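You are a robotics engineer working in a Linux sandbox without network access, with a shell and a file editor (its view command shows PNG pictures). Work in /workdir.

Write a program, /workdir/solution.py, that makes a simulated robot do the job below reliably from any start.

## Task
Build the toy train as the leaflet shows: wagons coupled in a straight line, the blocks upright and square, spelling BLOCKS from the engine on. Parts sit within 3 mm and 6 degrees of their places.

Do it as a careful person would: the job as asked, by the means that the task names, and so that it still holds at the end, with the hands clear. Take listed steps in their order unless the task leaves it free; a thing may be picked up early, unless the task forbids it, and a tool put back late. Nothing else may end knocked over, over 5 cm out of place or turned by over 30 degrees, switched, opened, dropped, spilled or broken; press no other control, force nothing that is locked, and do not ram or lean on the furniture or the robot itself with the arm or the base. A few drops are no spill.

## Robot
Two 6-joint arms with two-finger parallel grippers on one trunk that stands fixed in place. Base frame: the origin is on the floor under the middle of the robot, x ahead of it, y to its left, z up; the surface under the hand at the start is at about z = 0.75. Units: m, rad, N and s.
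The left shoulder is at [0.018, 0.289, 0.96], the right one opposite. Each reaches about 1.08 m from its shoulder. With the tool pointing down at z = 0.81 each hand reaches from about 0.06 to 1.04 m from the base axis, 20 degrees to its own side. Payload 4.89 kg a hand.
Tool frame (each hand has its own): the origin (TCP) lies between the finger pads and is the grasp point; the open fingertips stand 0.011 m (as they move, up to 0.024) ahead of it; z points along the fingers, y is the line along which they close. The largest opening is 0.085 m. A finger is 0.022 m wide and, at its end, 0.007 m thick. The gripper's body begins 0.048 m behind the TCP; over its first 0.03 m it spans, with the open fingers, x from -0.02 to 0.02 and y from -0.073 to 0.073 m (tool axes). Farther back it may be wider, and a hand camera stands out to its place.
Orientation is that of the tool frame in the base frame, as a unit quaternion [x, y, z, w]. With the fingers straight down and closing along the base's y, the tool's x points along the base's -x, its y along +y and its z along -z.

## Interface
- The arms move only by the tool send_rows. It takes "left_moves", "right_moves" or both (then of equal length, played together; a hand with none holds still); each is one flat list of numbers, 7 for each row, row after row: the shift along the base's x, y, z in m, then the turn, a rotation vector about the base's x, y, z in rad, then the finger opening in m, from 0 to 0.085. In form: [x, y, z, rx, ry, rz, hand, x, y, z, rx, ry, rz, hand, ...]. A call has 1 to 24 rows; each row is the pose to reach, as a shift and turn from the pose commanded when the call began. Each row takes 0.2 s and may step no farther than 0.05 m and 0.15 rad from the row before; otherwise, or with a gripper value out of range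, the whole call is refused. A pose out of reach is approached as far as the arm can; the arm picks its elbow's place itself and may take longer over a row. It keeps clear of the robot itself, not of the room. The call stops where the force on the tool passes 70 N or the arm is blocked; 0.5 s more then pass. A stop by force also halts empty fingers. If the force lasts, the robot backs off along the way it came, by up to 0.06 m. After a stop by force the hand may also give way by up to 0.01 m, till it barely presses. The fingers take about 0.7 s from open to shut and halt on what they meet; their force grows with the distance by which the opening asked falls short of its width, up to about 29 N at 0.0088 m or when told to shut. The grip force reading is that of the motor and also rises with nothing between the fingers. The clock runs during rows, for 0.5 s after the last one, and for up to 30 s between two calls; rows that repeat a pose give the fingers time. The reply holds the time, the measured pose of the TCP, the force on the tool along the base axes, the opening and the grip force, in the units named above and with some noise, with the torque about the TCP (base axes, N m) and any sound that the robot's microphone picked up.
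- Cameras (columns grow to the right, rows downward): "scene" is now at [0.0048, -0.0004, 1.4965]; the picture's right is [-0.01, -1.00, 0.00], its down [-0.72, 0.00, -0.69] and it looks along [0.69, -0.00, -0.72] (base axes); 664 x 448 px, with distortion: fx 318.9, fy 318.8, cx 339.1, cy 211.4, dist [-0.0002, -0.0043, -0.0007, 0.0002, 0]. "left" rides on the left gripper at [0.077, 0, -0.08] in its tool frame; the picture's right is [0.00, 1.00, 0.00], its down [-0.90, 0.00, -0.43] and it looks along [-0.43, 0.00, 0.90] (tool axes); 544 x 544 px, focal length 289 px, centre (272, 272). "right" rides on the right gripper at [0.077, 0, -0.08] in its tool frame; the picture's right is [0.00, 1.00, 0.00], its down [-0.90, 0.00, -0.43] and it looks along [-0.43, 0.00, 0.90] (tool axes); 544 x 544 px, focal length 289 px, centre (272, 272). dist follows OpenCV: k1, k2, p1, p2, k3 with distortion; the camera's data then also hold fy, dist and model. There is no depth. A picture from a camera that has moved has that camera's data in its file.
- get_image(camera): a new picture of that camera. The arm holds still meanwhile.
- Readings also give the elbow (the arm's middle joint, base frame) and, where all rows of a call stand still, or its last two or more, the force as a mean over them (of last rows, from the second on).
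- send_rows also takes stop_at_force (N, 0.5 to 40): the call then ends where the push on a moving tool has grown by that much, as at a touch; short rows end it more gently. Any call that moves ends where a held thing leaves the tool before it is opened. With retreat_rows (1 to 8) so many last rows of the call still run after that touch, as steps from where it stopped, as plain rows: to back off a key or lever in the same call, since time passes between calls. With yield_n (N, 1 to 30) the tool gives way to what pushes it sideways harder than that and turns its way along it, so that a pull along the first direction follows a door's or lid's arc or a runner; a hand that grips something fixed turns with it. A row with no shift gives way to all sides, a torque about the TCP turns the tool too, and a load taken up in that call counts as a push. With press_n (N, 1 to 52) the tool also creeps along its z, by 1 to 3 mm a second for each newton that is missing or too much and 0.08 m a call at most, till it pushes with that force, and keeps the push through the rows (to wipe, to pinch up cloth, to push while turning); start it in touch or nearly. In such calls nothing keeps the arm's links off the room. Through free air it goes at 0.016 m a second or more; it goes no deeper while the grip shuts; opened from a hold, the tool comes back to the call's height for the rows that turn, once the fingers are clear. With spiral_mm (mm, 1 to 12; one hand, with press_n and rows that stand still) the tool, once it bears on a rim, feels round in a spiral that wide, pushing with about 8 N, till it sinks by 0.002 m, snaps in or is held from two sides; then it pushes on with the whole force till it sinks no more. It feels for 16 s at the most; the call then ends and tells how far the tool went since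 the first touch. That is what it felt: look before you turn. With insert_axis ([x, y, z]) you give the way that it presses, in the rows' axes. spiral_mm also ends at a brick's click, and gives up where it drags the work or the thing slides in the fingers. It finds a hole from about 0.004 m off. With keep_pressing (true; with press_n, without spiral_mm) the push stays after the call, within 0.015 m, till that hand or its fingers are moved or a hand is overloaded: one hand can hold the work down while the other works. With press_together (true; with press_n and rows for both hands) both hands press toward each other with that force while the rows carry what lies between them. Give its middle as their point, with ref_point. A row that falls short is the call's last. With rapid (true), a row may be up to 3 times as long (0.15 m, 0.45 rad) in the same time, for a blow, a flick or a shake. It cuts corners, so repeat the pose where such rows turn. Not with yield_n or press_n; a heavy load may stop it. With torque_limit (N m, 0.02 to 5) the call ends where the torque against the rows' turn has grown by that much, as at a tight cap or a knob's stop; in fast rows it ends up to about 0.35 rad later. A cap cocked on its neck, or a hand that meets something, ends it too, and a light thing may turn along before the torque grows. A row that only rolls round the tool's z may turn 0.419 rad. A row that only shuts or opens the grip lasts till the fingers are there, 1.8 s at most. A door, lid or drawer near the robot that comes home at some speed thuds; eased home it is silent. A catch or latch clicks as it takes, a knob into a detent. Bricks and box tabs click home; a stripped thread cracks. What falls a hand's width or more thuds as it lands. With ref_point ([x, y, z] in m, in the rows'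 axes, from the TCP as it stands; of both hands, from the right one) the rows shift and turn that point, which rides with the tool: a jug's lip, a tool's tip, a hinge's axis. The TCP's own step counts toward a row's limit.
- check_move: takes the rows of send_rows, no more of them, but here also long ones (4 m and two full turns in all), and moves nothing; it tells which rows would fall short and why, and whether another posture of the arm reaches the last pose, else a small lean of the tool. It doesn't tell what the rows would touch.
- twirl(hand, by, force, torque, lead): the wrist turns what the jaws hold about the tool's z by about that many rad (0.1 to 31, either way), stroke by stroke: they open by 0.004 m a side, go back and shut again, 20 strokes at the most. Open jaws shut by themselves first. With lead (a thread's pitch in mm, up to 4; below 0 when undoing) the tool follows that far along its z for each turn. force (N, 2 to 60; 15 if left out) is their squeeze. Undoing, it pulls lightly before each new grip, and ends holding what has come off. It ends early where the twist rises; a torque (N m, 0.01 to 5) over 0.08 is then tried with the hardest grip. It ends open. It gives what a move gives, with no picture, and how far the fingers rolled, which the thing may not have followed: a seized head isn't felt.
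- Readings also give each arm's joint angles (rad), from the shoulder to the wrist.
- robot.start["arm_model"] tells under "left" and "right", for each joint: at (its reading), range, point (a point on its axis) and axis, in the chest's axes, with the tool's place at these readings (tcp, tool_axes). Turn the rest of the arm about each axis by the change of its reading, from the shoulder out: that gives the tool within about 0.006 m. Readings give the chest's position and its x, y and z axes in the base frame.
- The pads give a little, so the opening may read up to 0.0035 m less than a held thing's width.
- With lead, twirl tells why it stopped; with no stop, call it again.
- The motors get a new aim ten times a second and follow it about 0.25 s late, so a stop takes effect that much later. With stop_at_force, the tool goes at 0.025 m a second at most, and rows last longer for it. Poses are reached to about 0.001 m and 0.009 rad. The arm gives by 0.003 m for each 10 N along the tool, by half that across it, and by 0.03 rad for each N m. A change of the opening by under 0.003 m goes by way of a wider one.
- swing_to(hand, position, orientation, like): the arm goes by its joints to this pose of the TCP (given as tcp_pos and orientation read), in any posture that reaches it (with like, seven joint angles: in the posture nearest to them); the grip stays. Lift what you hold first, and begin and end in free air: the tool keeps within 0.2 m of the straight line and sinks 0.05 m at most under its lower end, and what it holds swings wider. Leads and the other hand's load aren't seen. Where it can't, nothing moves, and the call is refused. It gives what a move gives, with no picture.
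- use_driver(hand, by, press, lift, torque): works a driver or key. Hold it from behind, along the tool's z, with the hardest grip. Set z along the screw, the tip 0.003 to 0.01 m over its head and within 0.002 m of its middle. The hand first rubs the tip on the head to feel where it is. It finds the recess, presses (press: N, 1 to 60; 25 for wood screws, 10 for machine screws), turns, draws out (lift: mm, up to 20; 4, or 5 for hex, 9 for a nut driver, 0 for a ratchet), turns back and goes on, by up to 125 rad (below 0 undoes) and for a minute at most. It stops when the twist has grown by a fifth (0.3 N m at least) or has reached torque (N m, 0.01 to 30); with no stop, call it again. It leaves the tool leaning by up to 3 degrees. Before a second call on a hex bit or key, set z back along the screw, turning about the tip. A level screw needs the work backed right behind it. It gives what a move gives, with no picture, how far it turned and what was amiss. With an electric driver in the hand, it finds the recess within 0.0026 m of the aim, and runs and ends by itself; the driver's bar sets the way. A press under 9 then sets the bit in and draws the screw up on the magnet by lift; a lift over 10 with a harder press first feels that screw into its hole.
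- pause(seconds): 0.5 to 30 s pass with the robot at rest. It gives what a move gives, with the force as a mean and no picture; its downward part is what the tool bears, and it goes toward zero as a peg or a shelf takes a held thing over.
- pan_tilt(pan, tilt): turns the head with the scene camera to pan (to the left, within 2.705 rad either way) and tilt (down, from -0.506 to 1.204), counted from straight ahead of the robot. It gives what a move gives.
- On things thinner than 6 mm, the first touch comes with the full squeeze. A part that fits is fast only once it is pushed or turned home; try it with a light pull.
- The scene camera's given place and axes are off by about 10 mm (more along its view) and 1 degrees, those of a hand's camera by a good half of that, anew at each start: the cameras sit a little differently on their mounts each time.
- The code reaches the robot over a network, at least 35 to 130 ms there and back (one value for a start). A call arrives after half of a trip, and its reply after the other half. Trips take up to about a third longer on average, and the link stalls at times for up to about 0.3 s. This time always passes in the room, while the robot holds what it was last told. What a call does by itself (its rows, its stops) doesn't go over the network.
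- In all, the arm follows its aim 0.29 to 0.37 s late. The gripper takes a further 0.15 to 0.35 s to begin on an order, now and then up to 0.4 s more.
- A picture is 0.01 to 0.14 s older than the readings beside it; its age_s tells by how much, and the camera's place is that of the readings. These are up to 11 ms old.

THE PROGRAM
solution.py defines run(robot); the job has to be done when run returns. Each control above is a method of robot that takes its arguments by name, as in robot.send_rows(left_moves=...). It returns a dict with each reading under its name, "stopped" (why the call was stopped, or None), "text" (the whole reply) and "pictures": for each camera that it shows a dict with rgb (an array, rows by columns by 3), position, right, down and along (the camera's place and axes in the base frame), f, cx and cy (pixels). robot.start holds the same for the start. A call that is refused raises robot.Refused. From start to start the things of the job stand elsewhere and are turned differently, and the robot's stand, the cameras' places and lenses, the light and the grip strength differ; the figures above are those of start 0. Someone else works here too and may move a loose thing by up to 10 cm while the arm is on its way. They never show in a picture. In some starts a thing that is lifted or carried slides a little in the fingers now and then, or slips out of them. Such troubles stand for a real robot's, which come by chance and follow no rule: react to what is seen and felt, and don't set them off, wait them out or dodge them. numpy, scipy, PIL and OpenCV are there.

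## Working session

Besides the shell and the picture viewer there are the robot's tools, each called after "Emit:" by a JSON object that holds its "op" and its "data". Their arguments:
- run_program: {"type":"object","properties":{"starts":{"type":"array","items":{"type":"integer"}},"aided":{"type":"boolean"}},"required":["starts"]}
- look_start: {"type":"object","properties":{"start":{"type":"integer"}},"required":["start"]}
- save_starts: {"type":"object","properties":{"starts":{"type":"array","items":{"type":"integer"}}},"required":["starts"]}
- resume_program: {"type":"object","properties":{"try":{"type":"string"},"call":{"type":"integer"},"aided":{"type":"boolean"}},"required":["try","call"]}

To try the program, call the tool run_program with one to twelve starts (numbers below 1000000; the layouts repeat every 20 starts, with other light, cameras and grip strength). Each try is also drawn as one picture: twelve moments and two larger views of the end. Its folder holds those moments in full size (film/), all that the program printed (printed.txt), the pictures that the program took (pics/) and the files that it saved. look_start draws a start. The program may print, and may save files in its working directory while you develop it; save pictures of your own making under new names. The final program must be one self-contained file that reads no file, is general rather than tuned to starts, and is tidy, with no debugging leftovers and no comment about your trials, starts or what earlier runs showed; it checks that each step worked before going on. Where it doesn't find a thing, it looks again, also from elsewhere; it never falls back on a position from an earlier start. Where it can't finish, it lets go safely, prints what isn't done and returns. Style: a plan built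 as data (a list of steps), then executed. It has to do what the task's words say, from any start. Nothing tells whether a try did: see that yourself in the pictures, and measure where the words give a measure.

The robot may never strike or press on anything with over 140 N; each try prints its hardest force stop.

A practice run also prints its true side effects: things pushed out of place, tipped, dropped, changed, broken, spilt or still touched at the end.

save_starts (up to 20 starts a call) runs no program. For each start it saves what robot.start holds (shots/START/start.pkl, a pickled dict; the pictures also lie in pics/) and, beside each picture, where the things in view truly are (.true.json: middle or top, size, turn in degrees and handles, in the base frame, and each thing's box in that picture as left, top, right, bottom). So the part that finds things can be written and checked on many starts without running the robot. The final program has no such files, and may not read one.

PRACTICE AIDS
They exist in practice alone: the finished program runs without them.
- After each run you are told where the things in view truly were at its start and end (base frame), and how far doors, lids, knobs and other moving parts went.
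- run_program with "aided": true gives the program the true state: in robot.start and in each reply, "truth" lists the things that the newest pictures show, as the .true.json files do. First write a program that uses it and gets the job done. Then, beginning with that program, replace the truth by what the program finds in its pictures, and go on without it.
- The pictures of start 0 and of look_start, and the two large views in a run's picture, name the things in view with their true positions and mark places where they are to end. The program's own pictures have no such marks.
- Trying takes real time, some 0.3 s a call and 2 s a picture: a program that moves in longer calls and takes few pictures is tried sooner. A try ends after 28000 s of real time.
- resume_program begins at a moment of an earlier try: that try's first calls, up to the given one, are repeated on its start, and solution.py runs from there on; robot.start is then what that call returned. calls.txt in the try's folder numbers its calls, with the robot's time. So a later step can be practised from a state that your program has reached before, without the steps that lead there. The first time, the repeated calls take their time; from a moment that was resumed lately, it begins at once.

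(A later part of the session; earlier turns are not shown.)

```bash
cd /workdir && cat src/e_planner.py
```

```text
# ---------------------------------------------------------------- choosing grips and places

TRAIN_SPAN = (-0.075, 0.445)        # from the engine's middle to both ends of the train
LANE = 0.06                         # half the width that is kept clear along the train
HOVER = 0.07


@lru_cache(maxsize=None)
def grips(shape):
    """The ways to hold a shape: tool poses in its frame, widths and costs."""
    if shape.symmetry == 0:
        closings = [turn(angle * DEG * UP)[:, 1] for angle in range(0, 360, 30)]
    else:
        closings = [sign * axis for axis in np.eye(3) for sign in (1, -1)
                    if axis[1] or not shape.is_vehicle]
    by_corners = [unit(np.array(c)) for c in itertools.product((1, -1), (1, -1), [0]) if shape.symmetry == 4]
    body = np.vstack([solid.vertices for solid in shape.solids[:1 + (shape.symmetry == 0)]])
    found = []
    for index, closing in enumerate(closings + by_corners):
        width, by_faces = np.ptp(body @ closing), index < len(closings)
        for angle, short in itertools.product((*range(0, 360, 15), 172.5, 187.5), (0, 3, 6)):
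            along = turn(closing * angle * DEG) @ np.eye(3)[0 if closing[2] else 2]
            tool = pose(shape.centre + along * ((shape.reach_in - short) * MM - fingertip(width)),
                        np.c_[np.cross(closing, along), closing, along])
            hand = apply(tool, gripper(round(width / MM) + 9)[1])
            if (by_faces or along[2] < -0.9) and gap_to(hand, placed(shape, np.eye(4))) > 2 * MM:
                found.append((tool, width, 0.1 * short ** 2 + 3 * (width > 0.06) + 20 * (not by_faces)))
    return tuple(np.array(column) for column in zip(*found))


@dataclass
class Stance:
    """What it takes to have the hand round a part at one place."""
    cost: float
    opening: float
    in_the_way: frozenset
    roll: float


@dataclass
class Transfer:
    """One pick and one put with the same grip."""
    cost: float
    arm: Arm
    hold: np.ndarray            # the tool's pose in the part's frame
    width: float
    pick: Stance
    put: Stance
    target: np.ndarray
    arrives: bool = False       # the target is the goal, not a place on the way


class Planner:
    """Finds grips, free places and clear ways in a scene."""

    def __init__(self, scene, arms):
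        self.scene, self.arms = scene, arms
        self.line = None                # the engine's pose in the finished train
        self.fixed = set()              # the parts that are built in

    def gaps(self, arm, tool, opening, name=None, cargo=np.zeros((0, 3))):
        """The room between an arm and everything but the named part; None if out of reach."""
        scene, balls = self.scene, arm.links(tool)
        if balls is None:
            return None
        points = np.vstack([apply(tool, gripper(round(opening / MM))[1]), cargo,
                            balls[:, :3] - np.outer(balls[:, 3], UP)])
        gaps = {"ground": (points[:, 2] - scene.ground(points)).min(),
                "furniture": min(scene.furniture_gap(points).min(),
                                 (scene.furniture_gap(balls[:, :3]) - balls[:, 3]).min())}
        low = points[points[:, 2] < scene.board[2, 3] + 0.125]
        for other in scene.poses.keys() - {name}:
            near = low[np.square(low - scene.centre(other)).sum(1) < (SHAPES[other].radius + 0.02) ** 2]
            if len(near):
                gaps[other] = gap_to(near, placed(SHAPES[other], scene.poses[other]))
        return gaps

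    def stance(self, arm, tool, width, name):
        """The best finger opening for a grip at this pose; None if there is none."""
        if arm.links(shifted(tool, 0.12 * UP)) is None:
            return None
        tips = apply(tool, grid((-0.011, 0.011), (-width / 2, width / 2), [fingertip(width)]))
        if (tips[:, 2] - self.scene.ground(tips)).min() < 1.5 * MM:
            return None
        awkward = 10 * max(0.0, -0.05 - arm.side * tool[1, 3]) + 2 * (abs(arm.roll(tool)) > 2.6)
        options = []
        for cost, margin in ((awkward, 0.018), (awkward + 2, 0.009)):
            opening = min(width + margin, MAX_OPENING)
            gaps = self.gaps(arm, tool, opening, name)
            if gaps is None:
                return None
            ground, furniture = gaps.pop("ground"), gaps.pop("furniture")
            touched = frozenset(other for other, gap in gaps.items() if gap < 2 * MM)
            if ground < 1.5 * MM or furniture < 5 * MM or touched & self.fixed:
                continue
            tight = [max(0.0, 0.009 - gap) / 0.003 for other, gap in gaps.items()
                     if other not in self.fixed and other not in touched]
            cost += 40 * len(touched) + np.square(tight + [max(0.0, 0.034 - furniture) / 0.007]).sum()
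            options.append(Stance(cost, opening, touched, arm.roll(tool)))
            if cost < awkward + 2:
                break
        return min(options, key=lambda option: option.cost, default=None)

    def transfer(self, name, start, targets, known):
        """The cheapest transfer of a part from a pose to one of some (cost, pose) targets."""
        holds, widths, costs = grips(SHAPES[name])

        def leaning(T):
            tools = T @ holds
            tilt = np.arccos(np.clip(-tools[:, 2, 2], -1, 1)) / DEG
            return np.where((tilt < 62) & (np.abs(tools[:, 2, 1]) < 0.6), (tilt / 15) ** 2, np.inf)

        def stance(arm, T, index):
            tool = T @ holds[index]
            key = (arm, (tool.round(4) + 0.0).tobytes())
            if key not in known:
                known[key] = self.stance(arm, tool, widths[index], name)
            return known[key]

        floor = costs + leaning(start)
        bounds = np.array([extra + floor + leaning(T) + 1.5 * np.abs((T @ holds)[:, :3, 1] @ self.line[:3, 0])
                           for extra, T in targets]).ravel()
        best = None
        for k in np.argsort(bounds):
            if bounds[k] >= (best.cost if best else np.inf):
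                break
            target, index = targets[k // len(holds)][1], k % len(holds)
            for arm in self.arms:
                pick = stance(arm, start, index)
                put = pick and stance(arm, target, index)
                if put:
                    cost = (bounds[k] + pick.cost + put.cost + 0.4 * abs(put.roll - pick.roll)
                            + 0.15 * abs(pick.roll - arm.roll(arm.aim)) + 1.0 * arm.resting)
                    if best is None or cost < best.cost:
                        best = Transfer(cost, arm, holds[index], widths[index], pick, put, target)
        return best

    def in_lane(self, points, span=TRAIN_SPAN, line=None):
        local = apply(inverse(self.line if line is None else line), points)
        return ((np.abs(local[..., 1]) < LANE) & (local[..., 0] > span[0] - 0.015)
                & (local[..., 0] < span[1] + 0.015))

    def lane_users(self, span=TRAIN_SPAN, line=None):
        """The loose parts that lie in a stretch of the train's lane."""
        return [name for name, T in self.scene.poses.items() if name not in self.fixed
                and self.in_lane(apply(T, SHAPES[name].skin), span, line).any()]

    def suits(self, line):
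        """Whether a train behind an engine at this pose would stand on the board and within reach."""
        corners = apply(line, grid(TRAIN_SPAN, (-0.036, 0.036), [0]))
        return ((np.abs(apply(inverse(self.scene.board), corners)[:, :2]) < BOARD_HALF).all()
                and np.abs(corners[:, 0] - 0.6).max() < 0.24 and self.scene.furniture_gap(corners).min() > 0.06)

    def choose_line(self):
        """Lay the train's lane along the board, where both arms reach it and little is in the way."""
        board = self.scene.board
        lines = [board @ level(x, y, 0, -np.pi / 2)
                 for x, y in grid(np.arange(-0.15, 0.06, 0.005), np.arange(0.06, 0.27, 0.02))]

        def effort(line):
            users = set(self.lane_users(line=line)) - {"chassis"}
            return (sum(1 + SHAPES[name].is_vehicle for name in users) + 4 * abs(line[1, 3] - 0.185)
                    + 2 * abs(line[0, 3] - 0.58) + 30 * max(0.0, line[0, 3] - 0.68))
        self.line = min(lines, key=effort)

    def free_places(self, name, near, orientations):
        """For each orientation, the best spot to set a part down outside the lane, with its cost."""
        scene, shape, cell = self.scene, SHAPES[name], 0.005
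        low, size = np.array([-0.5, -0.7]), (200, 280)
        cells = apply(scene.board, grid(low[0] + cell * np.arange(size[0]), low[1] + cell * np.arange(size[1]), [0]))
        free = np.uint8(scene.furniture_gap(cells) > 0.07).reshape(size)
        for other in scene.poses.keys() - {name}:
            at = (apply(inverse(scene.board) @ scene.poses[other], SHAPES[other].skin)[:, :2] - low) / cell
            free[tuple(np.clip(at.round().astype(int), 0, np.array(size) - 1).T)] = 0
        room = cv2.distanceTransform(free, cv2.DIST_L2, 5) * cell
        spots = apply(scene.board, grid(np.arange(-0.32, 0.16, 0.015), np.arange(-0.4, 0.38, 0.015), [0]))
        spots = spots[(spots[:, 0] > 0.36) & (spots[:, 0] < 0.8)]
        places = []
        for R in orientations:
            rest = resting(shape, R)
            outline = cv2.convexHull(np.float32(apply(rest, shape.vertices)[:, :2]))[:, 0]
            outline = np.vstack([apply(rest, shape.skin[::len(shape.skin) // 40 + 1]),
                                 np.c_[outline, np.zeros(len(outline))]])
            points = spots[:, None] + outline
            local = apply(inverse(scene.board), points)[..., :2]
            rim = (np.abs(local) - BOARD_HALF).max(2)
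            gap = sample(room, (local - low)[..., ::-1] / cell).min(1)
            cost = (8 * np.linalg.norm(spots - near, axis=1) + 2 * (rim.min(1) > 0)
                    + (np.maximum(0, 0.06 - gap) / 0.015) ** 2)
            cost[(gap < 0.015) | self.in_lane(points).any(1) | ((rim.max(1) > -0.004) & (rim.min(1) < 0.025))] = np.inf
            if np.isfinite(cost.min()):
                places.append((cost.min(), scene.grounded(shape, shifted(rest, spots[np.argmin(cost)]))))
        return places

    def stages(self, name):
        """Places at which to regrip a part or to leave it for later."""
        scene, shape = self.scene, SHAPES[name]
        now = scene.levelled(shape, scene.poses[name])[:3, :3]
        sides = [(0, np.eye(3))] + [(6, now)] * int(now[2, 2] < 0.9)
        if now[2, 2] < -0.9:
            lying = shape.rests[0] if shape.symmetry == 0 else LYING
            sides += [(3, lying @ turn(k * np.pi / 2 * UP)) for k in range(4)]
        middle = np.array([0.55, 0, scene.board[2, 3]])
        return [(cost + extra + penalty, T)
                for penalty, R in sides for extra, near in ((0, scene.centre(name)), (1, middle))
                for cost, T in self.free_places(name, near, [turn(k * np.pi / 4 * UP) @ R for k in range(8)])]

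    def park(self, name):
        return self.transfer(name, self.scene.poses[name], self.stages(name), {})

    def route(self, name, goal):
        """The next transfer on a part's way to a goal, by way of regrips where need be."""
        start, known = self.scene.poses[name], {}
        onward = [(0, T) for T in SHAPES[name].twins(goal)]
        direct = self.transfer(name, start, onward, known)
        if direct:
            direct.arrives = True
            if direct.cost < 22:
                return direct
        stages = self.stages(name)
        for _ in range(3):
            moves = [(cost, T, self.transfer(name, T, onward, known)) for cost, T in stages]
            onward = [(0.3 * cost + move.cost + 8, T) for cost, T, move in moves if move]
            first = self.transfer(name, start, onward, known)
            if first or direct:
                return min(filter(None, (direct, first)), key=lambda move: move.cost)
        return None

    def leeway(self, arm, T):
        """The gaps round an arm, with what it holds, at a pose; None if out of reach."""
        if not arm.held:
            return self.gaps(arm, T, arm.opening)
        return self.gaps(arm, T, arm.width, arm.held, apply(T @ arm.grip, SHAPES[arm.held].skin))

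    def is_clear(self, arm, T, margin):
        gaps = self.leeway(arm, T)
        return gaps is not None and min(gaps.values()) > margin

    def way(self, arm, T):
        """Waypoints that take the tool to T: up, across as low as is clear, and down."""
        def raised(P, height):
            return shifted(P, max(0.0, height - P[2, 3]) * UP)

        def pulled_in(P, share):
            return shifted(P, share * (np.array([0.45, 0.2 * arm.side, P[2, 3]]) - P[:3, 3]))

        def is_free(points, margin):
            return all(self.is_clear(arm, P, margin)
                       for A, B in zip(points, points[1:]) for P in arm.between(A, B, 0.025))

        lowest = min(arm.aim[2, 3], T[2, 3])
        for height, share in sorted(itertools.product(np.arange(0, 0.3, 0.025), (0, 0.15, 0.5)),
                                    key=lambda item: item[0] + 0.8 * item[1]):
            start, end = raised(arm.aim, lowest + height), raised(T, lowest + height)
            across = [pulled_in(start, share), pulled_in(end, share)]
            if is_free(across, 0.014) and is_free([start, across[0]], 0.003) and is_free([across[1], end, T], 0.003):
                points = [arm.aim, start, *across, end, T]
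                return [B for A, B in zip(points, points[1:]) if not np.allclose(A, B, atol=1e-5)] or [T]
        raise Setback(f"the {arm.name} arm has no clear way")
```

```bash
cd /workdir && cat src/d_scene.py src/c_arm.py
```

```text
# ---------------------------------------------------------------- what is where

TABLE = 0.75
# The room kept free for the furniture beside the board, as (low, high) corners in its frame.
CASE = np.array([(-0.28, 0.452, -0.1), (0.45, 1.0, 0.209)])
LEAFLET = np.array([(0.214, -0.31, -0.1), (0.45, 0.25, 0.275)])
LEAFLET_LEAN = 27 * DEG
SLIDES = grid(np.arange(-18, 19, 3), np.arange(-18, 19, 3), [0], [0], [0], (-10, -5, 0, 5, 10))
SHIFTS = grid(*[np.arange(-16, 17, 4)] * 3, [0], [0], [0])
TUMBLES = [np.eye(3)] + [turn(tilt * DEG * turn(bearing * DEG * UP)[0])
                         for tilt in (20, 40) for bearing in range(0, 360, 45)]


def gap_to(points, solids):
    """The least distance from some points to some placed solids; negative inside."""
    gap, middle = 0.03, points.mean(0)
    spread = np.linalg.norm(points - middle, axis=1).max()
    for solid, T in solids:
        centre = apply(T, solid.centre)
        if np.linalg.norm(centre - middle) < spread + solid.radius + gap:
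            near = points[np.square(points - centre).sum(1) < (solid.radius + max(gap, 0)) ** 2]
            if len(near):
                gap = min(gap, solid.distance((near - T[:3, 3]) @ T[:3, :3]).min())
    return gap


def distinct(shape, poses, most=3):
    """Some poses without those that repeat an earlier one, and with only so many at one place."""
    kept = []
    for T in poses:
        near = [twist for twist in (twist_between(shape, T, P) for P in kept) if np.linalg.norm(twist[:3]) < 30]
        if len(near) < most and all(np.abs(twist[3:]).max() > 25 for twist in near):
            kept.append(T)
    return kept


class Scene:
    """The poses of the board and the parts, kept up to date from pictures."""

    def __init__(self, board):
        self.board = board
        self.case = CASE.copy()
        self.poses = {}
        self.seats = {}                 # for each part on a peg, the vehicle and its pose on it

    def centre(self, name):
        return apply(self.poses[name], SHAPES[name].centre)

    def load(self, name, T):
        """The poses of the parts on a vehicle's pegs, if it stood at T."""
        return {rider: T @ seat for rider, (host, seat) in self.seats.items() if host == name}

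    def put(self, name, T, host=None):
        """Note a part's pose, and the vehicle that carries it; its own load goes along."""
        self.poses.update({name: T, **self.load(name, T)})
        self.seats.pop(name, None)
        if host:
            self.seats[name] = (host, inverse(self.poses[host]) @ T)

    def forget(self, name):
        for part in (name, *self.load(name, np.eye(4))):
            self.poses.pop(part, None)
        self.seats.pop(name, None)

    def around(self, name, T, reach=0.25):
        """The solids of the other parts near a part at T."""
        return [piece for other, P in {**self.poses, **self.load(name, T)}.items()
                if other != name and np.linalg.norm(P[:3, 3] - T[:3, 3]) < reach
                for piece in placed(SHAPES[other], P)]

    def topmost(self, name):
        """The part that has to come off first if this one is to be lifted; itself if it is free."""
        feet = {other: apply(T, RING if SHAPES[other] is WAGON else SHAPES[other].centre)
                for other, T in self.poses.items()}
        while True:
            del feet[name]
            solids = placed(SHAPES[name], self.poses[name])
            above = [other for other, foot in feet.items() if cast(foot, -UP[None], solids)[0][0] >= 0]
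            if not above:
                return name
            name = above[-1]

    def ground(self, points):
        """The height of the board or the table under each point."""
        local = apply(inverse(self.board), points)
        return self.board[2, 3] - BOARD_THICKNESS * (np.abs(local[..., :2]) > BOARD_HALF).any(-1)

    def grounded(self, shape, T):
        """A pose raised or lowered until the part touches the ground."""
        points = apply(T, np.vstack([shape.vertices, shape.skin]))
        return shifted(T, (self.ground(points) - points[:, 2]).max() * UP)

    def levelled(self, shape, T):
        """The nearest pose in which a part lies flat on the ground."""
        ups = [R[2] for R in (np.eye(3), *shape.rests)]
        up = T[2, :3]
        if shape.symmetry == 0:
            ups = [np.r_[unit(up[:2]) * np.hypot(*u[:2]), u[2]] for u in ups]
        elif shape.symmetry > 1:
            ups = np.vstack([np.eye(3), -np.eye(3)])
        up = T[:3, :3] @ max(ups, key=lambda u: u @ up)
        return self.grounded(shape, turned_about(T, apply(T, shape.centre), turn(swing(up, UP))))

    def lies_flat(self, name):
        shape, T = SHAPES[name], self.poses[name]
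        return np.abs(twist_between(shape, T, self.levelled(shape, T))).max() < 0.3

    def furniture_gap(self, points):
        """How far each point is from the case and from the leaflet, which leans back."""
        local = apply(inverse(self.board), points)
        upright = local - np.outer(local[:, 2] * np.tan(LEAFLET_LEAN), (1, 0, 0))
        return np.minimum(np.maximum(self.case[0] - local, local - self.case[1]).max(1),
                          np.maximum(LEAFLET[0] - upright, upright - LEAFLET[1]).max(1))

    def measure_case(self, views):
        """Find where the pale foot of the clear case begins on the table."""
        ys = np.arange(BOARD_HALF[1] + 0.008, BOARD_HALF[1] + 0.08, MM)
        points = apply(self.board, grid(ys, np.linspace(-0.12, 0.12, 25), [-BOARD_THICKNESS])[:, [1, 0, 2]])
        starts = []
        for view in nearest_views(views, points.mean(0), 4):
            uv = view.project(points)
            shown = sample(view.clear, uv).reshape(len(ys), -1).all(0)
            wooden = (view.evidence("table", uv) + view.evidence("wood", uv)).reshape(len(ys), -1)
            if shown.sum() > 8 and apply(inverse(self.board), view.eye)[1] < ys[0] - 0.03:
                pale = np.median(wooden[:, shown], axis=1) < 0.5
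                starts.append(ys[-1 - np.argmin(pale[::-1])] if not pale.all() else ys[0])
        if starts:
            self.case[0, 1] = np.median(starts)

    def settle(self, name, T, views):
        """Fit a part from a rough pose, both lying flat and leaning; the better one with its score."""
        shape = SHAPES[name]
        T = fit(shape, T, views, self.around(name, T), LOOSE, (9, 7, 6, 5, 4, 3))
        others, on_ground = self.around(name, T), self.grounded(shape, T)
        flat = fit(shape, self.levelled(shape, T), views, others, STANDING, (4, 3, 2, 1.5))
        leaning = fit(shape, T, views, others, LEANING, (3, 2, 1.5),
                      on_ground if T[2, 3] - on_ground[2, 3] < 5 * MM else T)
        unsupported = min(abs(self.grounded(shape, leaning)[2, 3] - leaning[2, 3]),
                          max(0.0, gap_to(apply(leaning, shape.skin), others)))
        return max([((judge(shape, flat, views, others) or 0) + 0.04, flat),
                    ((judge(shape, leaning, views, others) or 0) - 15 * unsupported, leaning)],
                   key=lambda item: item[0])

    def track(self, name, views):
        """Refit a part where it is believed to be: True, False, or None if the pictures do not tell."""
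        shape, T = SHAPES[name], self.poses[name]
        host, others = self.seats.get(name, [None])[0], self.around(name, T)
        T = fit(shape, T, views, others, STILL if host or self.lies_flat(name) else LEANING, (6, 4, 3, 2, 1.5))
        score = judge(shape, T, views, others)
        if score is None:
            return None
        if score < SURE and not host:
            again, moved = self.settle(name, best_twist(shape, T, views, others, SLIDES)[1], views)
            if again > score + 0.12:
                score, T = again, moved
        if score >= SEEN:
            self.put(name, T, host)
            return True
        return None if host and (score > GONE or self.topmost(name) != name) else False

    def overhead(self, views, near=None):
        """A map of the whole work place, or of the surroundings of a point."""
        if near is None:
            return Overhead(views, self.board, (-0.42, -0.68), (0.3, 0.52))
        middle = apply(inverse(self.board), near)[:2]
        return Overhead(views, self.board, middle - 0.24, middle + 0.24)

    def taken(self, overhead, counts):
        """The cells of a map that the furniture and some solids of the known parts cover."""
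        taken = self.furniture_gap(apply(overhead.frame, overhead.cells)) < 0.016
        taken = np.uint8(taken).reshape(overhead.size)
        for name, T in self.poses.items():
            for solid in filter(counts, SHAPES[name].solids):
                body = apply(inverse(overhead.frame) @ T, solid.vertices)
                corners = ((body[:, :2] - overhead.low) / overhead.CELL).round().astype(np.int32)[:, ::-1]
                cv2.fillConvexPoly(taken, cv2.convexHull(corners.copy()), 1)
        return taken > 0

    def lying_poses(self, name, overhead):
        """Rough poses in which a part may lie on the ground."""
        shape = SHAPES[name]
        for T in distinct(shape, guesses(shape, overhead, self.taken(overhead, bool)))[:8]:
            views = nearest_views(overhead.views, apply(T, shape.centre), 5)
            yield self.grounded(shape, best_twist(shape, self.grounded(shape, T), views, [], SLIDES)[1])

    def tumbled_poses(self, name, overhead):
        """Rough poses in which a part may lie on or against other parts."""
        shape = SHAPES[name]
        taken = self.taken(overhead, lambda solid: solid.paint == shape.solids[0].paint and not shape.is_vehicle)
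        rated = []
        for floor in (0.012, 0.036, 0.064):
            for T in distinct(shape, guesses(shape, overhead, taken, floor))[:3]:
                views = nearest_views(overhead.views, apply(T, shape.centre), 3)
                rated += [best_twist(shape, T @ turned_about(np.eye(4), shape.centre, R), views, [], SHIFTS)
                          for R in TUMBLES]
        yield from distinct(shape, [T for _, T in sorted(rated, key=lambda item: -item[0])], 6)[:10]

    def find(self, name, overhead, tumbled):
        """Search the pictures for a part on the ground, and if it may have tumbled, anywhere."""
        shape, best = SHAPES[name], (SEEN, None, [])
        starts = itertools.chain(self.lying_poses(name, overhead),
                                 self.tumbled_poses(name, overhead) if tumbled else ())
        for count, T in enumerate(starts):
            views = nearest_views(overhead.views, apply(T, shape.centre), 5)
            score, T = self.settle(name, T, views)
            bodies = [(solid, P) for other, P in self.poses.items() for solid in SHAPES[other].solids[:1]]
            if score > best[0] and gap_to(apply(T, shape.skin), bodies) > -4 * MM:
                best = (score, T, views)
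            if best[0] > SURE and count >= shape.is_vehicle:
                break
        _, T, views = best
        if T is None:
            return
        if shape.marking:
            T = self.settle(name, which_way_up(shape, T, views, self.around(name, T)), views)[1]
        if shape.symmetry == 0:
            T = T @ level(0, 0, 0, np.arctan2(T[2, 1], T[2, 0]))
        if shape.two_sided:
            T = max(shape.twins(T), key=lambda P: P[2, 2])
        self.put(name, T)

    def calibrate(self, views, arms, reaches):
        """Fit the cameras' mounts, the table's height, the board and the known parts together."""
        names = list(self.poses)
        things = [(BOARD, STANDING)] + [(SHAPES[n], STANDING if self.lies_flat(n) else LEANING) for n in names]
        hands = [arm.name for arm in arms]
        for reach in reaches:
            poses = [self.board] + [self.poses[n] for n in names]
            normal = block_diag(*[stiffness((6, 6, 6, 0.7, 0.7, 0.7))] * len(arms),
                                *[prior for _, prior in things], 1.0)
            pull = np.zeros(len(normal))
            pull[-1] = (TABLE + BOARD_THICKNESS - self.board[2, 3]) / MM
            for k, (name, (shape, _), T) in enumerate(zip([None, *names], things, poses)):
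                others = self.around(name, T, 0.25 if name else 1.0)
                for view in views:
                    error, weight, of_part, of_camera = edge_terms(view, shape, T, others, reach)
                    slopes = np.c_[of_camera, of_part, of_part[:, 2]]
                    index = np.r_[6 * hands.index(view.hand) + np.arange(6), 6 * (len(arms) + k) + np.arange(6), -1]
                    normal[np.ix_(index, index)] += slopes.T @ (slopes * weight[:, None])
                    pull[index] += slopes.T @ (weight * error)
            change = np.linalg.solve(normal, pull)
            twists = change[:-1].reshape(-1, 6)
            for arm, twist in zip(arms, twists):
                arm.mount = arm.mount @ pose(twist[:3] * MM, turn(twist[3:] * DEG))
            poses = [shifted(twisted(shape, T, twist), change[-1] * MM * UP)
                     for (shape, _), T, twist in zip(things, poses, twists[len(arms):])]
            self.board = level(*poses[0][:3, 3], yaw_of(poses[0]))
            self.poses.update(zip(names, poses[1:]))
            for view in views:
                view.pose = view.given @ arms[hands.index(view.hand)].mount
        for view in views:
            view.mask_hand()


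# ---------------------------------------------------------------- the arms

DOWN = np.diag([-1.0, 1.0, -1.0])


class Setback(Exception):
    """Something did not go as meant; the step is tried again after a new look."""


class Impasse(Exception):
    """Trying again would not help."""


class Arm:
    """One arm: its reach, its moves, its fingers and its camera."""
    UPPER, FORE, LINK, TOOL, OFFSET = 0.425, 0.392, 0.1, 0.242, 0.133
    ROLL_LIMIT = 2.9

    def __init__(self, robot, name):
        self.robot, self.name, self.reply = robot, name, robot.start
        self.side = 1 if name == "left" else -1
        self.base = np.add(robot.start["chest position"], robot.start["arm_model"][name]["point"][0])
        self.opening = MAX_OPENING
        self.mount = np.eye(4)          # true camera pose in the reported one
        self.bias = np.eye(4)           # tool pose by the camera in the tool pose as read
        self.colour = None              # the board's colour in this camera
        self.held, self.grip = None, None       # the part in the fingers, its pose in the tool frame
        self.aim = self.tool
        self.home = pose((0.3, 0.42 * self.side, 1.12), DOWN)

    @property
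    def reading(self):
        R = Rotation.from_quat(self.reply[self.name + "_orientation"]).as_matrix()
        return pose(self.reply[self.name + "_tcp_pos"], R)

    @property
    def tool(self):
        return self.reading @ self.bias

    @property
    def resting(self):
        return np.linalg.norm(self.aim[:3, 3] - self.home[:3, 3]) < 0.02

    @property
    def width(self):
        return float(np.clip(self.reply[self.name + "_width"], 0, MAX_OPENING))

    @property
    def is_squeezing(self):
        return self.width > self.opening + 0.003

    def wrist(self, point, axis):
        """The wrist's centre, the arm plane's radial and normal, and the last link's direction."""
        centre = point - self.TOOL * axis
        away = centre - self.base
        heading = np.arctan2(away[1], away[0]) + self.side * np.arcsin(
            min(1.0, self.OFFSET / np.hypot(away[0], away[1])))
        radial = np.array([np.cos(heading), np.sin(heading), 0])
        normal = np.cross(UP, radial)
        return centre, radial, normal, unit(np.cross(axis, normal))

    def roll(self, T):
        """The last joint's angle at a pose."""
        link = self.wrist(T[:3, 3], T[:3, 2])[3]
        return float(np.arctan2(link @ T[:3, 1], -link @ T[:3, 0]))

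    def rolled(self, point, axis, roll):
        x = turn(axis * roll) @ -self.wrist(point, axis)[3]
        return pose(point, np.c_[x, np.cross(axis, x), axis])

    def links(self, T):
        """Balls (x, y, z, radius) along the wrist and forearm; None if the pose is out of reach."""
        centre, radial, normal, link = self.wrist(T[:3, 3], T[:3, 2])
        bend = centre - self.LINK * link
        out, rise = (bend - self.base) @ radial, bend[2] - self.base[2]
        span = np.hypot(out, rise)
        if out < 0.08 or not 0.25 < span < 0.803 or abs(self.roll(T)) > self.ROLL_LIMIT:
            return None
        lift = np.arctan2(rise, out) + np.arccos(
            (span ** 2 + self.UPPER ** 2 - self.FORE ** 2) / (2 * span * self.UPPER))
        elbow = self.base + self.UPPER * (np.cos(lift) * radial + np.sin(lift) * UP)
        chain = np.c_[[T[:3, 3] - 0.16 * T[:3, 2], centre, bend, bend + self.side * 0.127 * normal, elbow],
                      [0.04, 0.042, 0.047, 0.047, 0.058]]
        balls = np.vstack([np.linspace(a, b, 7) for a, b in zip(chain, chain[1:])])
        other_home = self.home[:2, 3] * (1, -1)
        crowded = np.linalg.norm(np.vstack([balls[:, :2], T[:2, 3]]) - other_home, axis=1).min() < 0.22
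        return None if crowded else balls

    def between(self, A, B, stride):
        """Poses from A to B in a straight line, each within one row's step of the last."""
        rolls, lean = (self.roll(A), self.roll(B)), swing(A[:3, 2], B[:3, 2])
        count = int(np.linalg.norm(B[:3, 3] - A[:3, 3]) / stride) + 1
        while True:
            poses = [self.rolled(A[:3, 3] + t * (B[:3, 3] - A[:3, 3]), turn(t * lean) @ A[:3, 2],
                                 rolls[0] + t * (rolls[1] - rolls[0]))
                     for t in np.linspace(0, 1, count + 1)]
            most = max(np.linalg.norm(rotvec_of(Q[:3, :3] @ P[:3, :3].T)) for P, Q in zip(poses, poses[1:]))
            if most < 0.14 or count > 200:
                return poses[1:]
            count = int(count * most / 0.135) + 1

    def send(self, poses, **options):
        """Play poses as rows; returns why the robot stopped, or None."""
        for start in range(0, len(poses), 20):
            chunk = poses[start:start + 20]
            rows = [np.r_[T[:3, 3] - self.aim[:3, 3], rotvec_of(T[:3, :3] @ self.aim[:3, :3].T), self.opening]
                    for T in chunk]
            self.reply = self.robot.send_rows(**{self.name + "_moves": np.ravel(rows).tolist()}, **options)
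            self.aim = self.tool if self.reply["stopped"] else chunk[-1]
            if self.reply["stopped"]:
                return self.reply["stopped"]
        return None

    def move(self, *waypoints, stride=None, **options):
        stride = stride or (0.03 if self.held else 0.045)
        legs = zip((self.aim, *waypoints), waypoints)
        return self.send([T for A, B in legs for T in (*self.between(A, B, stride), B)], **options)

    def aim_for(self, T):
        """The command that brings the tool to T, given how far it now is from its command."""
        now = self.tool
        return pose(T[:3, 3] + self.aim[:3, 3] - now[:3, 3], self.aim[:3, :3] @ now[:3, :3].T @ T[:3, :3])

    def vantage(self, target, distance, bearing, slant):
        """A pose within reach from which the camera looks at a point, slanting towards the bearing."""
        R = turn(bearing * UP) @ turn((0, np.arccos(CAMERA[2, 2]) - slant, 0)) @ DOWN
        ideal = target - R @ (distance * CAMERA[:3, 2] + CAMERA[:3, 3])
        handy = np.array([0.45, 0.25 * self.side, ideal[2]])
        for share in np.linspace(0, 1, 17):
            T = pose(ideal + share * (handy - ideal), R)
            if self.links(T) is not None and T[0, 3] > 0.25:
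                return T
        return None

    def set_fingers(self, opening):
        self.opening = float(np.clip(opening, 0, MAX_OPENING))
        return self.send([self.aim] * 2)

    def picture(self):
        picture = self.robot.get_image(camera=self.name)["pictures"][self.name]
        view = View(picture, self.name, self.width, self.mount)
        self.bias = inverse(self.reading) @ view.tool
        return view
```

```bash
cd /workdir && cat src/a_geometry.py
```

```text
"""Build the toy train of the leaflet on the work board.

The hand cameras are calibrated on the board, the parts are found by fitting their shapes to
the pictures, and then the steps of PLAN are carried out and checked one by one.
Poses are 4 x 4 matrices in the base frame and in metres; shapes are written in millimetres.
"""
import itertools
from collections import Counter
from dataclasses import dataclass
from functools import lru_cache

import cv2
import numpy as np
from scipy.linalg import block_diag
from scipy.spatial import ConvexHull
from scipy.spatial.transform import Rotation

MM = 1e-3
DEG = np.pi / 180
UP = np.array([0.0, 0.0, 1.0])


# ---------------------------------------------------------------- poses

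def turn(rotvec):
    return cv2.Rodrigues(np.asarray(rotvec, float))[0]


def rotvec_of(R):
    return Rotation.from_matrix(R).as_rotvec()


def pose(p=(0, 0, 0), R=np.eye(3)):
    T = np.eye(4)
    T[:3, :3], T[:3, 3] = R, p
    return T


def level(x, y, z, yaw=0.0):
    return pose((x, y, z), turn((0, 0, yaw)))


def inverse(T):
    return np.linalg.inv(T)


def apply(T, points):
    return np.asarray(points) @ T[:3, :3].T + T[:3, 3]


def shifted(T, shift):
    return pose(T[:3, 3] + shift, T[:3, :3])


def turned_about(T, point, R):
    return pose(point + R @ (T[:3, 3] - point), R @ T[:3, :3])


def unit(v):
    return v / np.maximum(np.linalg.norm(v, axis=-1, keepdims=True), 1e-12)


def angle_between(a, b):
    return float(np.arccos(np.clip(np.dot(a, b), -1, 1)))


def swing(a, b):
    """The shortest rotation vector that takes direction a to direction b."""
    return unit(np.cross(a, b)) * angle_between(a, b)


def yaw_of(T):
    return float(np.arctan2(T[1, 0], T[0, 0]))


def wrapped(angle, period=2 * np.pi):
    return (angle + period / 2) % period - period / 2


def grid(*axes):
    return np.stack(np.meshgrid(*axes, indexing="ij"), -1).reshape(-1, len(axes))


# ---------------------------------------------------------------- shapes

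SIGNS = grid(*[(-1.0, 1.0)] * 3)
OCTANT = unit(np.array([(a, b, 4.0 - a - b) for a in range(5) for b in range(5 - a)]))


class Solid:
    """A convex piece of one paint: fine vertices for outlines, a few planes for rays and gaps."""

    def __init__(self, fine, coarse, paint):
        self.vertices, self.paint = fine * MM, paint
        self.planes = np.unique(ConvexHull(coarse * MM).equations.round(6), axis=0)
        self.centre = (self.vertices.min(0) + self.vertices.max(0)) / 2
        self.radius = np.linalg.norm(coarse * MM - self.centre, axis=1).max()

    def distance(self, points):
        return (points @ self.planes[:, :3].T + self.planes[:, 3]).max(1)


def box(centre, size, rounding, paint):
    half = np.array(size) / 2
    fine = (SIGNS[:, None] * (half - rounding + rounding * OCTANT)).reshape(-1, 3)
    coarse = SIGNS * (half - 0.1 * rounding)
    if rounding > 3:
        coarse = (SIGNS[:, None] * (half - 0.6 * rounding * (1 - np.eye(3)))).reshape(-1, 3)
    return Solid(fine + centre, coarse + centre, paint)


def rod(centre, profile, paint, axis=2):
    """A body of revolution from its (radius, height) profile."""
    def rings(count):
        a = np.arange(count) * 2 * np.pi / count
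        points = np.vstack([np.c_[r * np.cos(a), r * np.sin(a), 0 * a + h] for r, h in profile])
        return np.roll(points, axis - 2, axis=1) + centre
    return Solid(rings(32), rings(12), paint)


def hole(x, z, side=1):
    return rod((x, 0, z), [(5.4, -0.5 * side), (5.4, 0.05 * side)], "hole")


def bore(x, height):
    return [hole(x, height), hole(x, 0, -1)]


def peg(x, foot, top, radius=5.0):
    return rod((x, 0, 0), [(radius, foot), (radius, top - 2), (radius - 1.6, top)], "wood")


def running_gear(paint):
    tyre = [(15.2, -4.5), (17, -2.7), (17, 2.7), (15.2, 4.5)]
    wheels = [rod((x, y, 17), tyre, paint, axis=1) for x in (-46, 46) for y in (-30, 30)]
    return [box((0, 0, 20), (140, 50, 16), 2, "wood"), *wheels,
            box((81, 0, 15), (26, 18, 6), 0.5, "wood"), peg(85, 18, 36, 4.0)]


LYING = turn((np.pi / 2, 0, 0))
ON_END = turn((0, np.pi / 2, 0))
INVERTED = turn((np.pi, 0, 0))


@dataclass(eq=False)
class Shape:
    """A kind of part. Its origin is the middle of its underside; x points to the train's tail."""
    solids: list
    size: tuple                 # of the body that the fingers take, mm
    middle: float               # height of that body's middle, mm
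    reach_in: float             # how far the fingertips go past the middle, mm
    symmetry: int               # equal turns about z; 0 for a round part
    rests: tuple = ()           # the ways it can lie, other than upright
    two_sided: bool = False     # top and bottom are alike
    marking: str = ""           # key of MARKINGS for the picture on its four sides

    def __post_init__(self):
        self.vertices = np.vstack([s.vertices for s in self.solids])
        self.centre = np.array([0, 0, self.middle * MM])
        self.radius = np.linalg.norm(self.vertices - self.centre, axis=1).max()
        self.height = self.vertices[:, 2].max()
        self.is_vehicle = self.symmetry == 1
        samples = grid(*[np.linspace(a, b, int((b - a) / 0.006) + 2)
                         for a, b in zip(self.vertices.min(0), self.vertices.max(0))])
        depth = np.min([s.distance(samples) for s in self.solids], axis=0)
        self.skin = samples[np.abs(depth + 0.002) < 0.0035]

    def twins(self, T):
        """The poses in which the part looks and serves the same as in T."""
        count = self.symmetry or 12
        spins = [T @ level(0, 0, 0, 2 * np.pi * k / count) for k in range(count)]
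        flipped = turned_about(np.eye(4), self.centre, INVERTED)
        return spins + [P @ flipped for P in spins if self.two_sided]

    def nearest_twin(self, T, model):
        if self.symmetry == 0:
            spin = T[:3, :3].T @ model[:3, :3]
            return T @ level(0, 0, 0, np.arctan2(spin[1, 0] - spin[0, 1], spin[0, 0] + spin[1, 1]))
        return max(self.twins(T), key=lambda P: np.sum(P[:3, :3] * model[:3, :3]))


def block(paint, letter):
    return Shape([box((0, 0, 18), (36, 36, 36), 2, paint), *bore(0, 36)], (36, 36, 36), 18, 8, 4,
                 two_sided=letter == "O", marking=letter)


WAGON = Shape([*running_gear("black"), peg(-47, 28, 56), peg(0, 28, 56), peg(47, 28, 56),
               rod((-88, 0, 0), [(12, 20), (12, 28)], "black"),
               box((-74, 0, 24), (8, 14, 8), 0.3, "black")], (140, 50, 16), 20, 9, 1)
SHAPES = {
    "chassis": Shape([*running_gear("red"), peg(-48, 28, 80), peg(-14, 28, 73), peg(40, 28, 84)],
                     (140, 50, 16), 20, 7, 1),
    "wagon 1": WAGON,
    "wagon 2": WAGON,
    "block B": block("pink", "B"),
    "block L": block("orange", "L"),
    "block O": block("yellow", "O"),
    "block C": block("green", "C"),
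    "block K": block("blue", "K"),
    "block S": block("purple", "S"),
    "cab": Shape([box((0, 0, 23), (42, 42, 46), 2.3, "red"), *bore(0, 46),
                  box((0, 0, 30.6), (42.3, 27, 19.5), 0.1, "window"),
                  box((0, 0, 30.6), (27, 42.3, 19.5), 0.1, "window")], (42, 42, 46), 23, 9, 4,
                 (LYING,), marking="window"),
    "boiler": Shape([box((0, 0, 17), (69.6, 38, 34), 6, "black"), *bore(-17, 34), *bore(17, 34)],
                    (70, 38, 34), 17, 7, 2, (LYING, ON_END), two_sided=True),
    "roof": Shape([box((0, 0, 8), (52, 52, 16), 4, "white"), *bore(0, 16)], (52, 52, 16), 8, 5, 4,
                  (LYING,), two_sided=True),
    "funnel": Shape([rod((0, 0, 0), [(11, 0), (11, 26)], "grey"),
                     rod((0, 0, 0), [(11, 24.8), (14, 30), (14, 32)], "grey"), *bore(0, 32)],
                    (28, 28, 32), 16, 7, 0, (turn((84 * DEG, 0, 0)), INVERTED)),
    "dome": Shape([rod((0, 0, 0), [(11.5, 0), (12, 0.5), (12, 13.6), (11.1, 16.8), (8.5, 19.5),
                                   (4.6, 21.4), (1.5, 21.9)], "yellow"), hole(0, 0, -1)],
                  (24, 24, 22), 11, 8, 0, (LYING, INVERTED)),
}
BOARD = Shape([box((0, 0, -0.2), (376, 856, 0.4), 0.01, "board")], (400, 880, 9), 0, 0, 2)
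BOARD_HALF = np.array(BOARD.size[:2]) * MM / 2
BOARD_THICKNESS = BOARD.size[2] * MM
PIN = np.array([85, 0, 36]) * MM
RING = np.array([-88, 0, 20]) * MM


# ---------------------------------------------------------------- the hand

CAMERA = pose((0.077, 0, -0.08), turn((0, -25.5 * DEG, 0)) @ turn(np.pi / 2 * UP))
MAX_OPENING = 0.085


def fingertip(opening):
    """How far the fingertips stand ahead of the TCP."""
    return np.sqrt(0.0572 ** 2 - (opening / 2 - 0.0049) ** 2) - 0.0321


def bar(a, b, thickness, width):
    """A finger link between two (y, z) joints of the tool frame."""
    rim = np.array([(np.cos(t), np.sin(t)) for t in np.arange(8) * np.pi / 4]) * thickness / 2
    side = np.vstack([np.add(a, rim), np.add(b, rim)])
    points = np.vstack([np.c_[np.full(len(side), x), side] for x in (-width / 2, width / 2)])
    return Solid(points, points, "hand")


@lru_cache(maxsize=None)
def gripper(opening_mm):
    """The solids of the hand in the tool frame, and points spread over their faces."""
    half, tip = opening_mm / 2, fingertip(opening_mm * MM) / MM
    lean = np.arcsin((half - 4.9) / 57.2) + 60 * DEG
    solids = [box((0, 0, -62), (40, 30, 26), 0.1, "hand"),
              rod((0, 0, 0), [(38, -150), (38, -84), (24, -64)], "hand"),
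              box((-43, 0, -103), (26, 36, 42), 0.1, "hand")]
    for s in (-1, 1):
        inner, outer = (s * (half + 7.8), tip - 44.8), (s * (half + 25.7), tip - 51.3)
        knuckle = (s * (30.6 + 32.1 * np.sin(lean)), -83.4 + 32.1 * np.cos(lean))
        solids += [box((0, s * (half + 3.7), tip - 19), (22, 7.4, 38), 0.1, "hand"),
                   bar((s * (half + 8), tip - 11), (s * (half + 9), tip - 42), 10, 15),
                   bar(inner, outer, 13, 17), bar((s * 12.7, -76.9), inner, 13, 39),
                   bar(knuckle, outer, 13, 28), bar((s * 30.6, -83.4), knuckle, 16, 28)]
    points = []
    for solid in solids + [box((80, 0, -94), (44, 36, 44), 0.1, "hand")]:
        low, high = solid.vertices.min(0), solid.vertices.max(0)
        step = 0.0055 if high[2] > 0 else 0.01
        samples = grid(*[np.linspace(a, b, int((b - a) / step) + 2) for a, b in zip(low, high)])
        points.append(samples[np.abs(solid.distance(samples) + 0.001) < 0.002])
    return solids, np.vstack(points)
```

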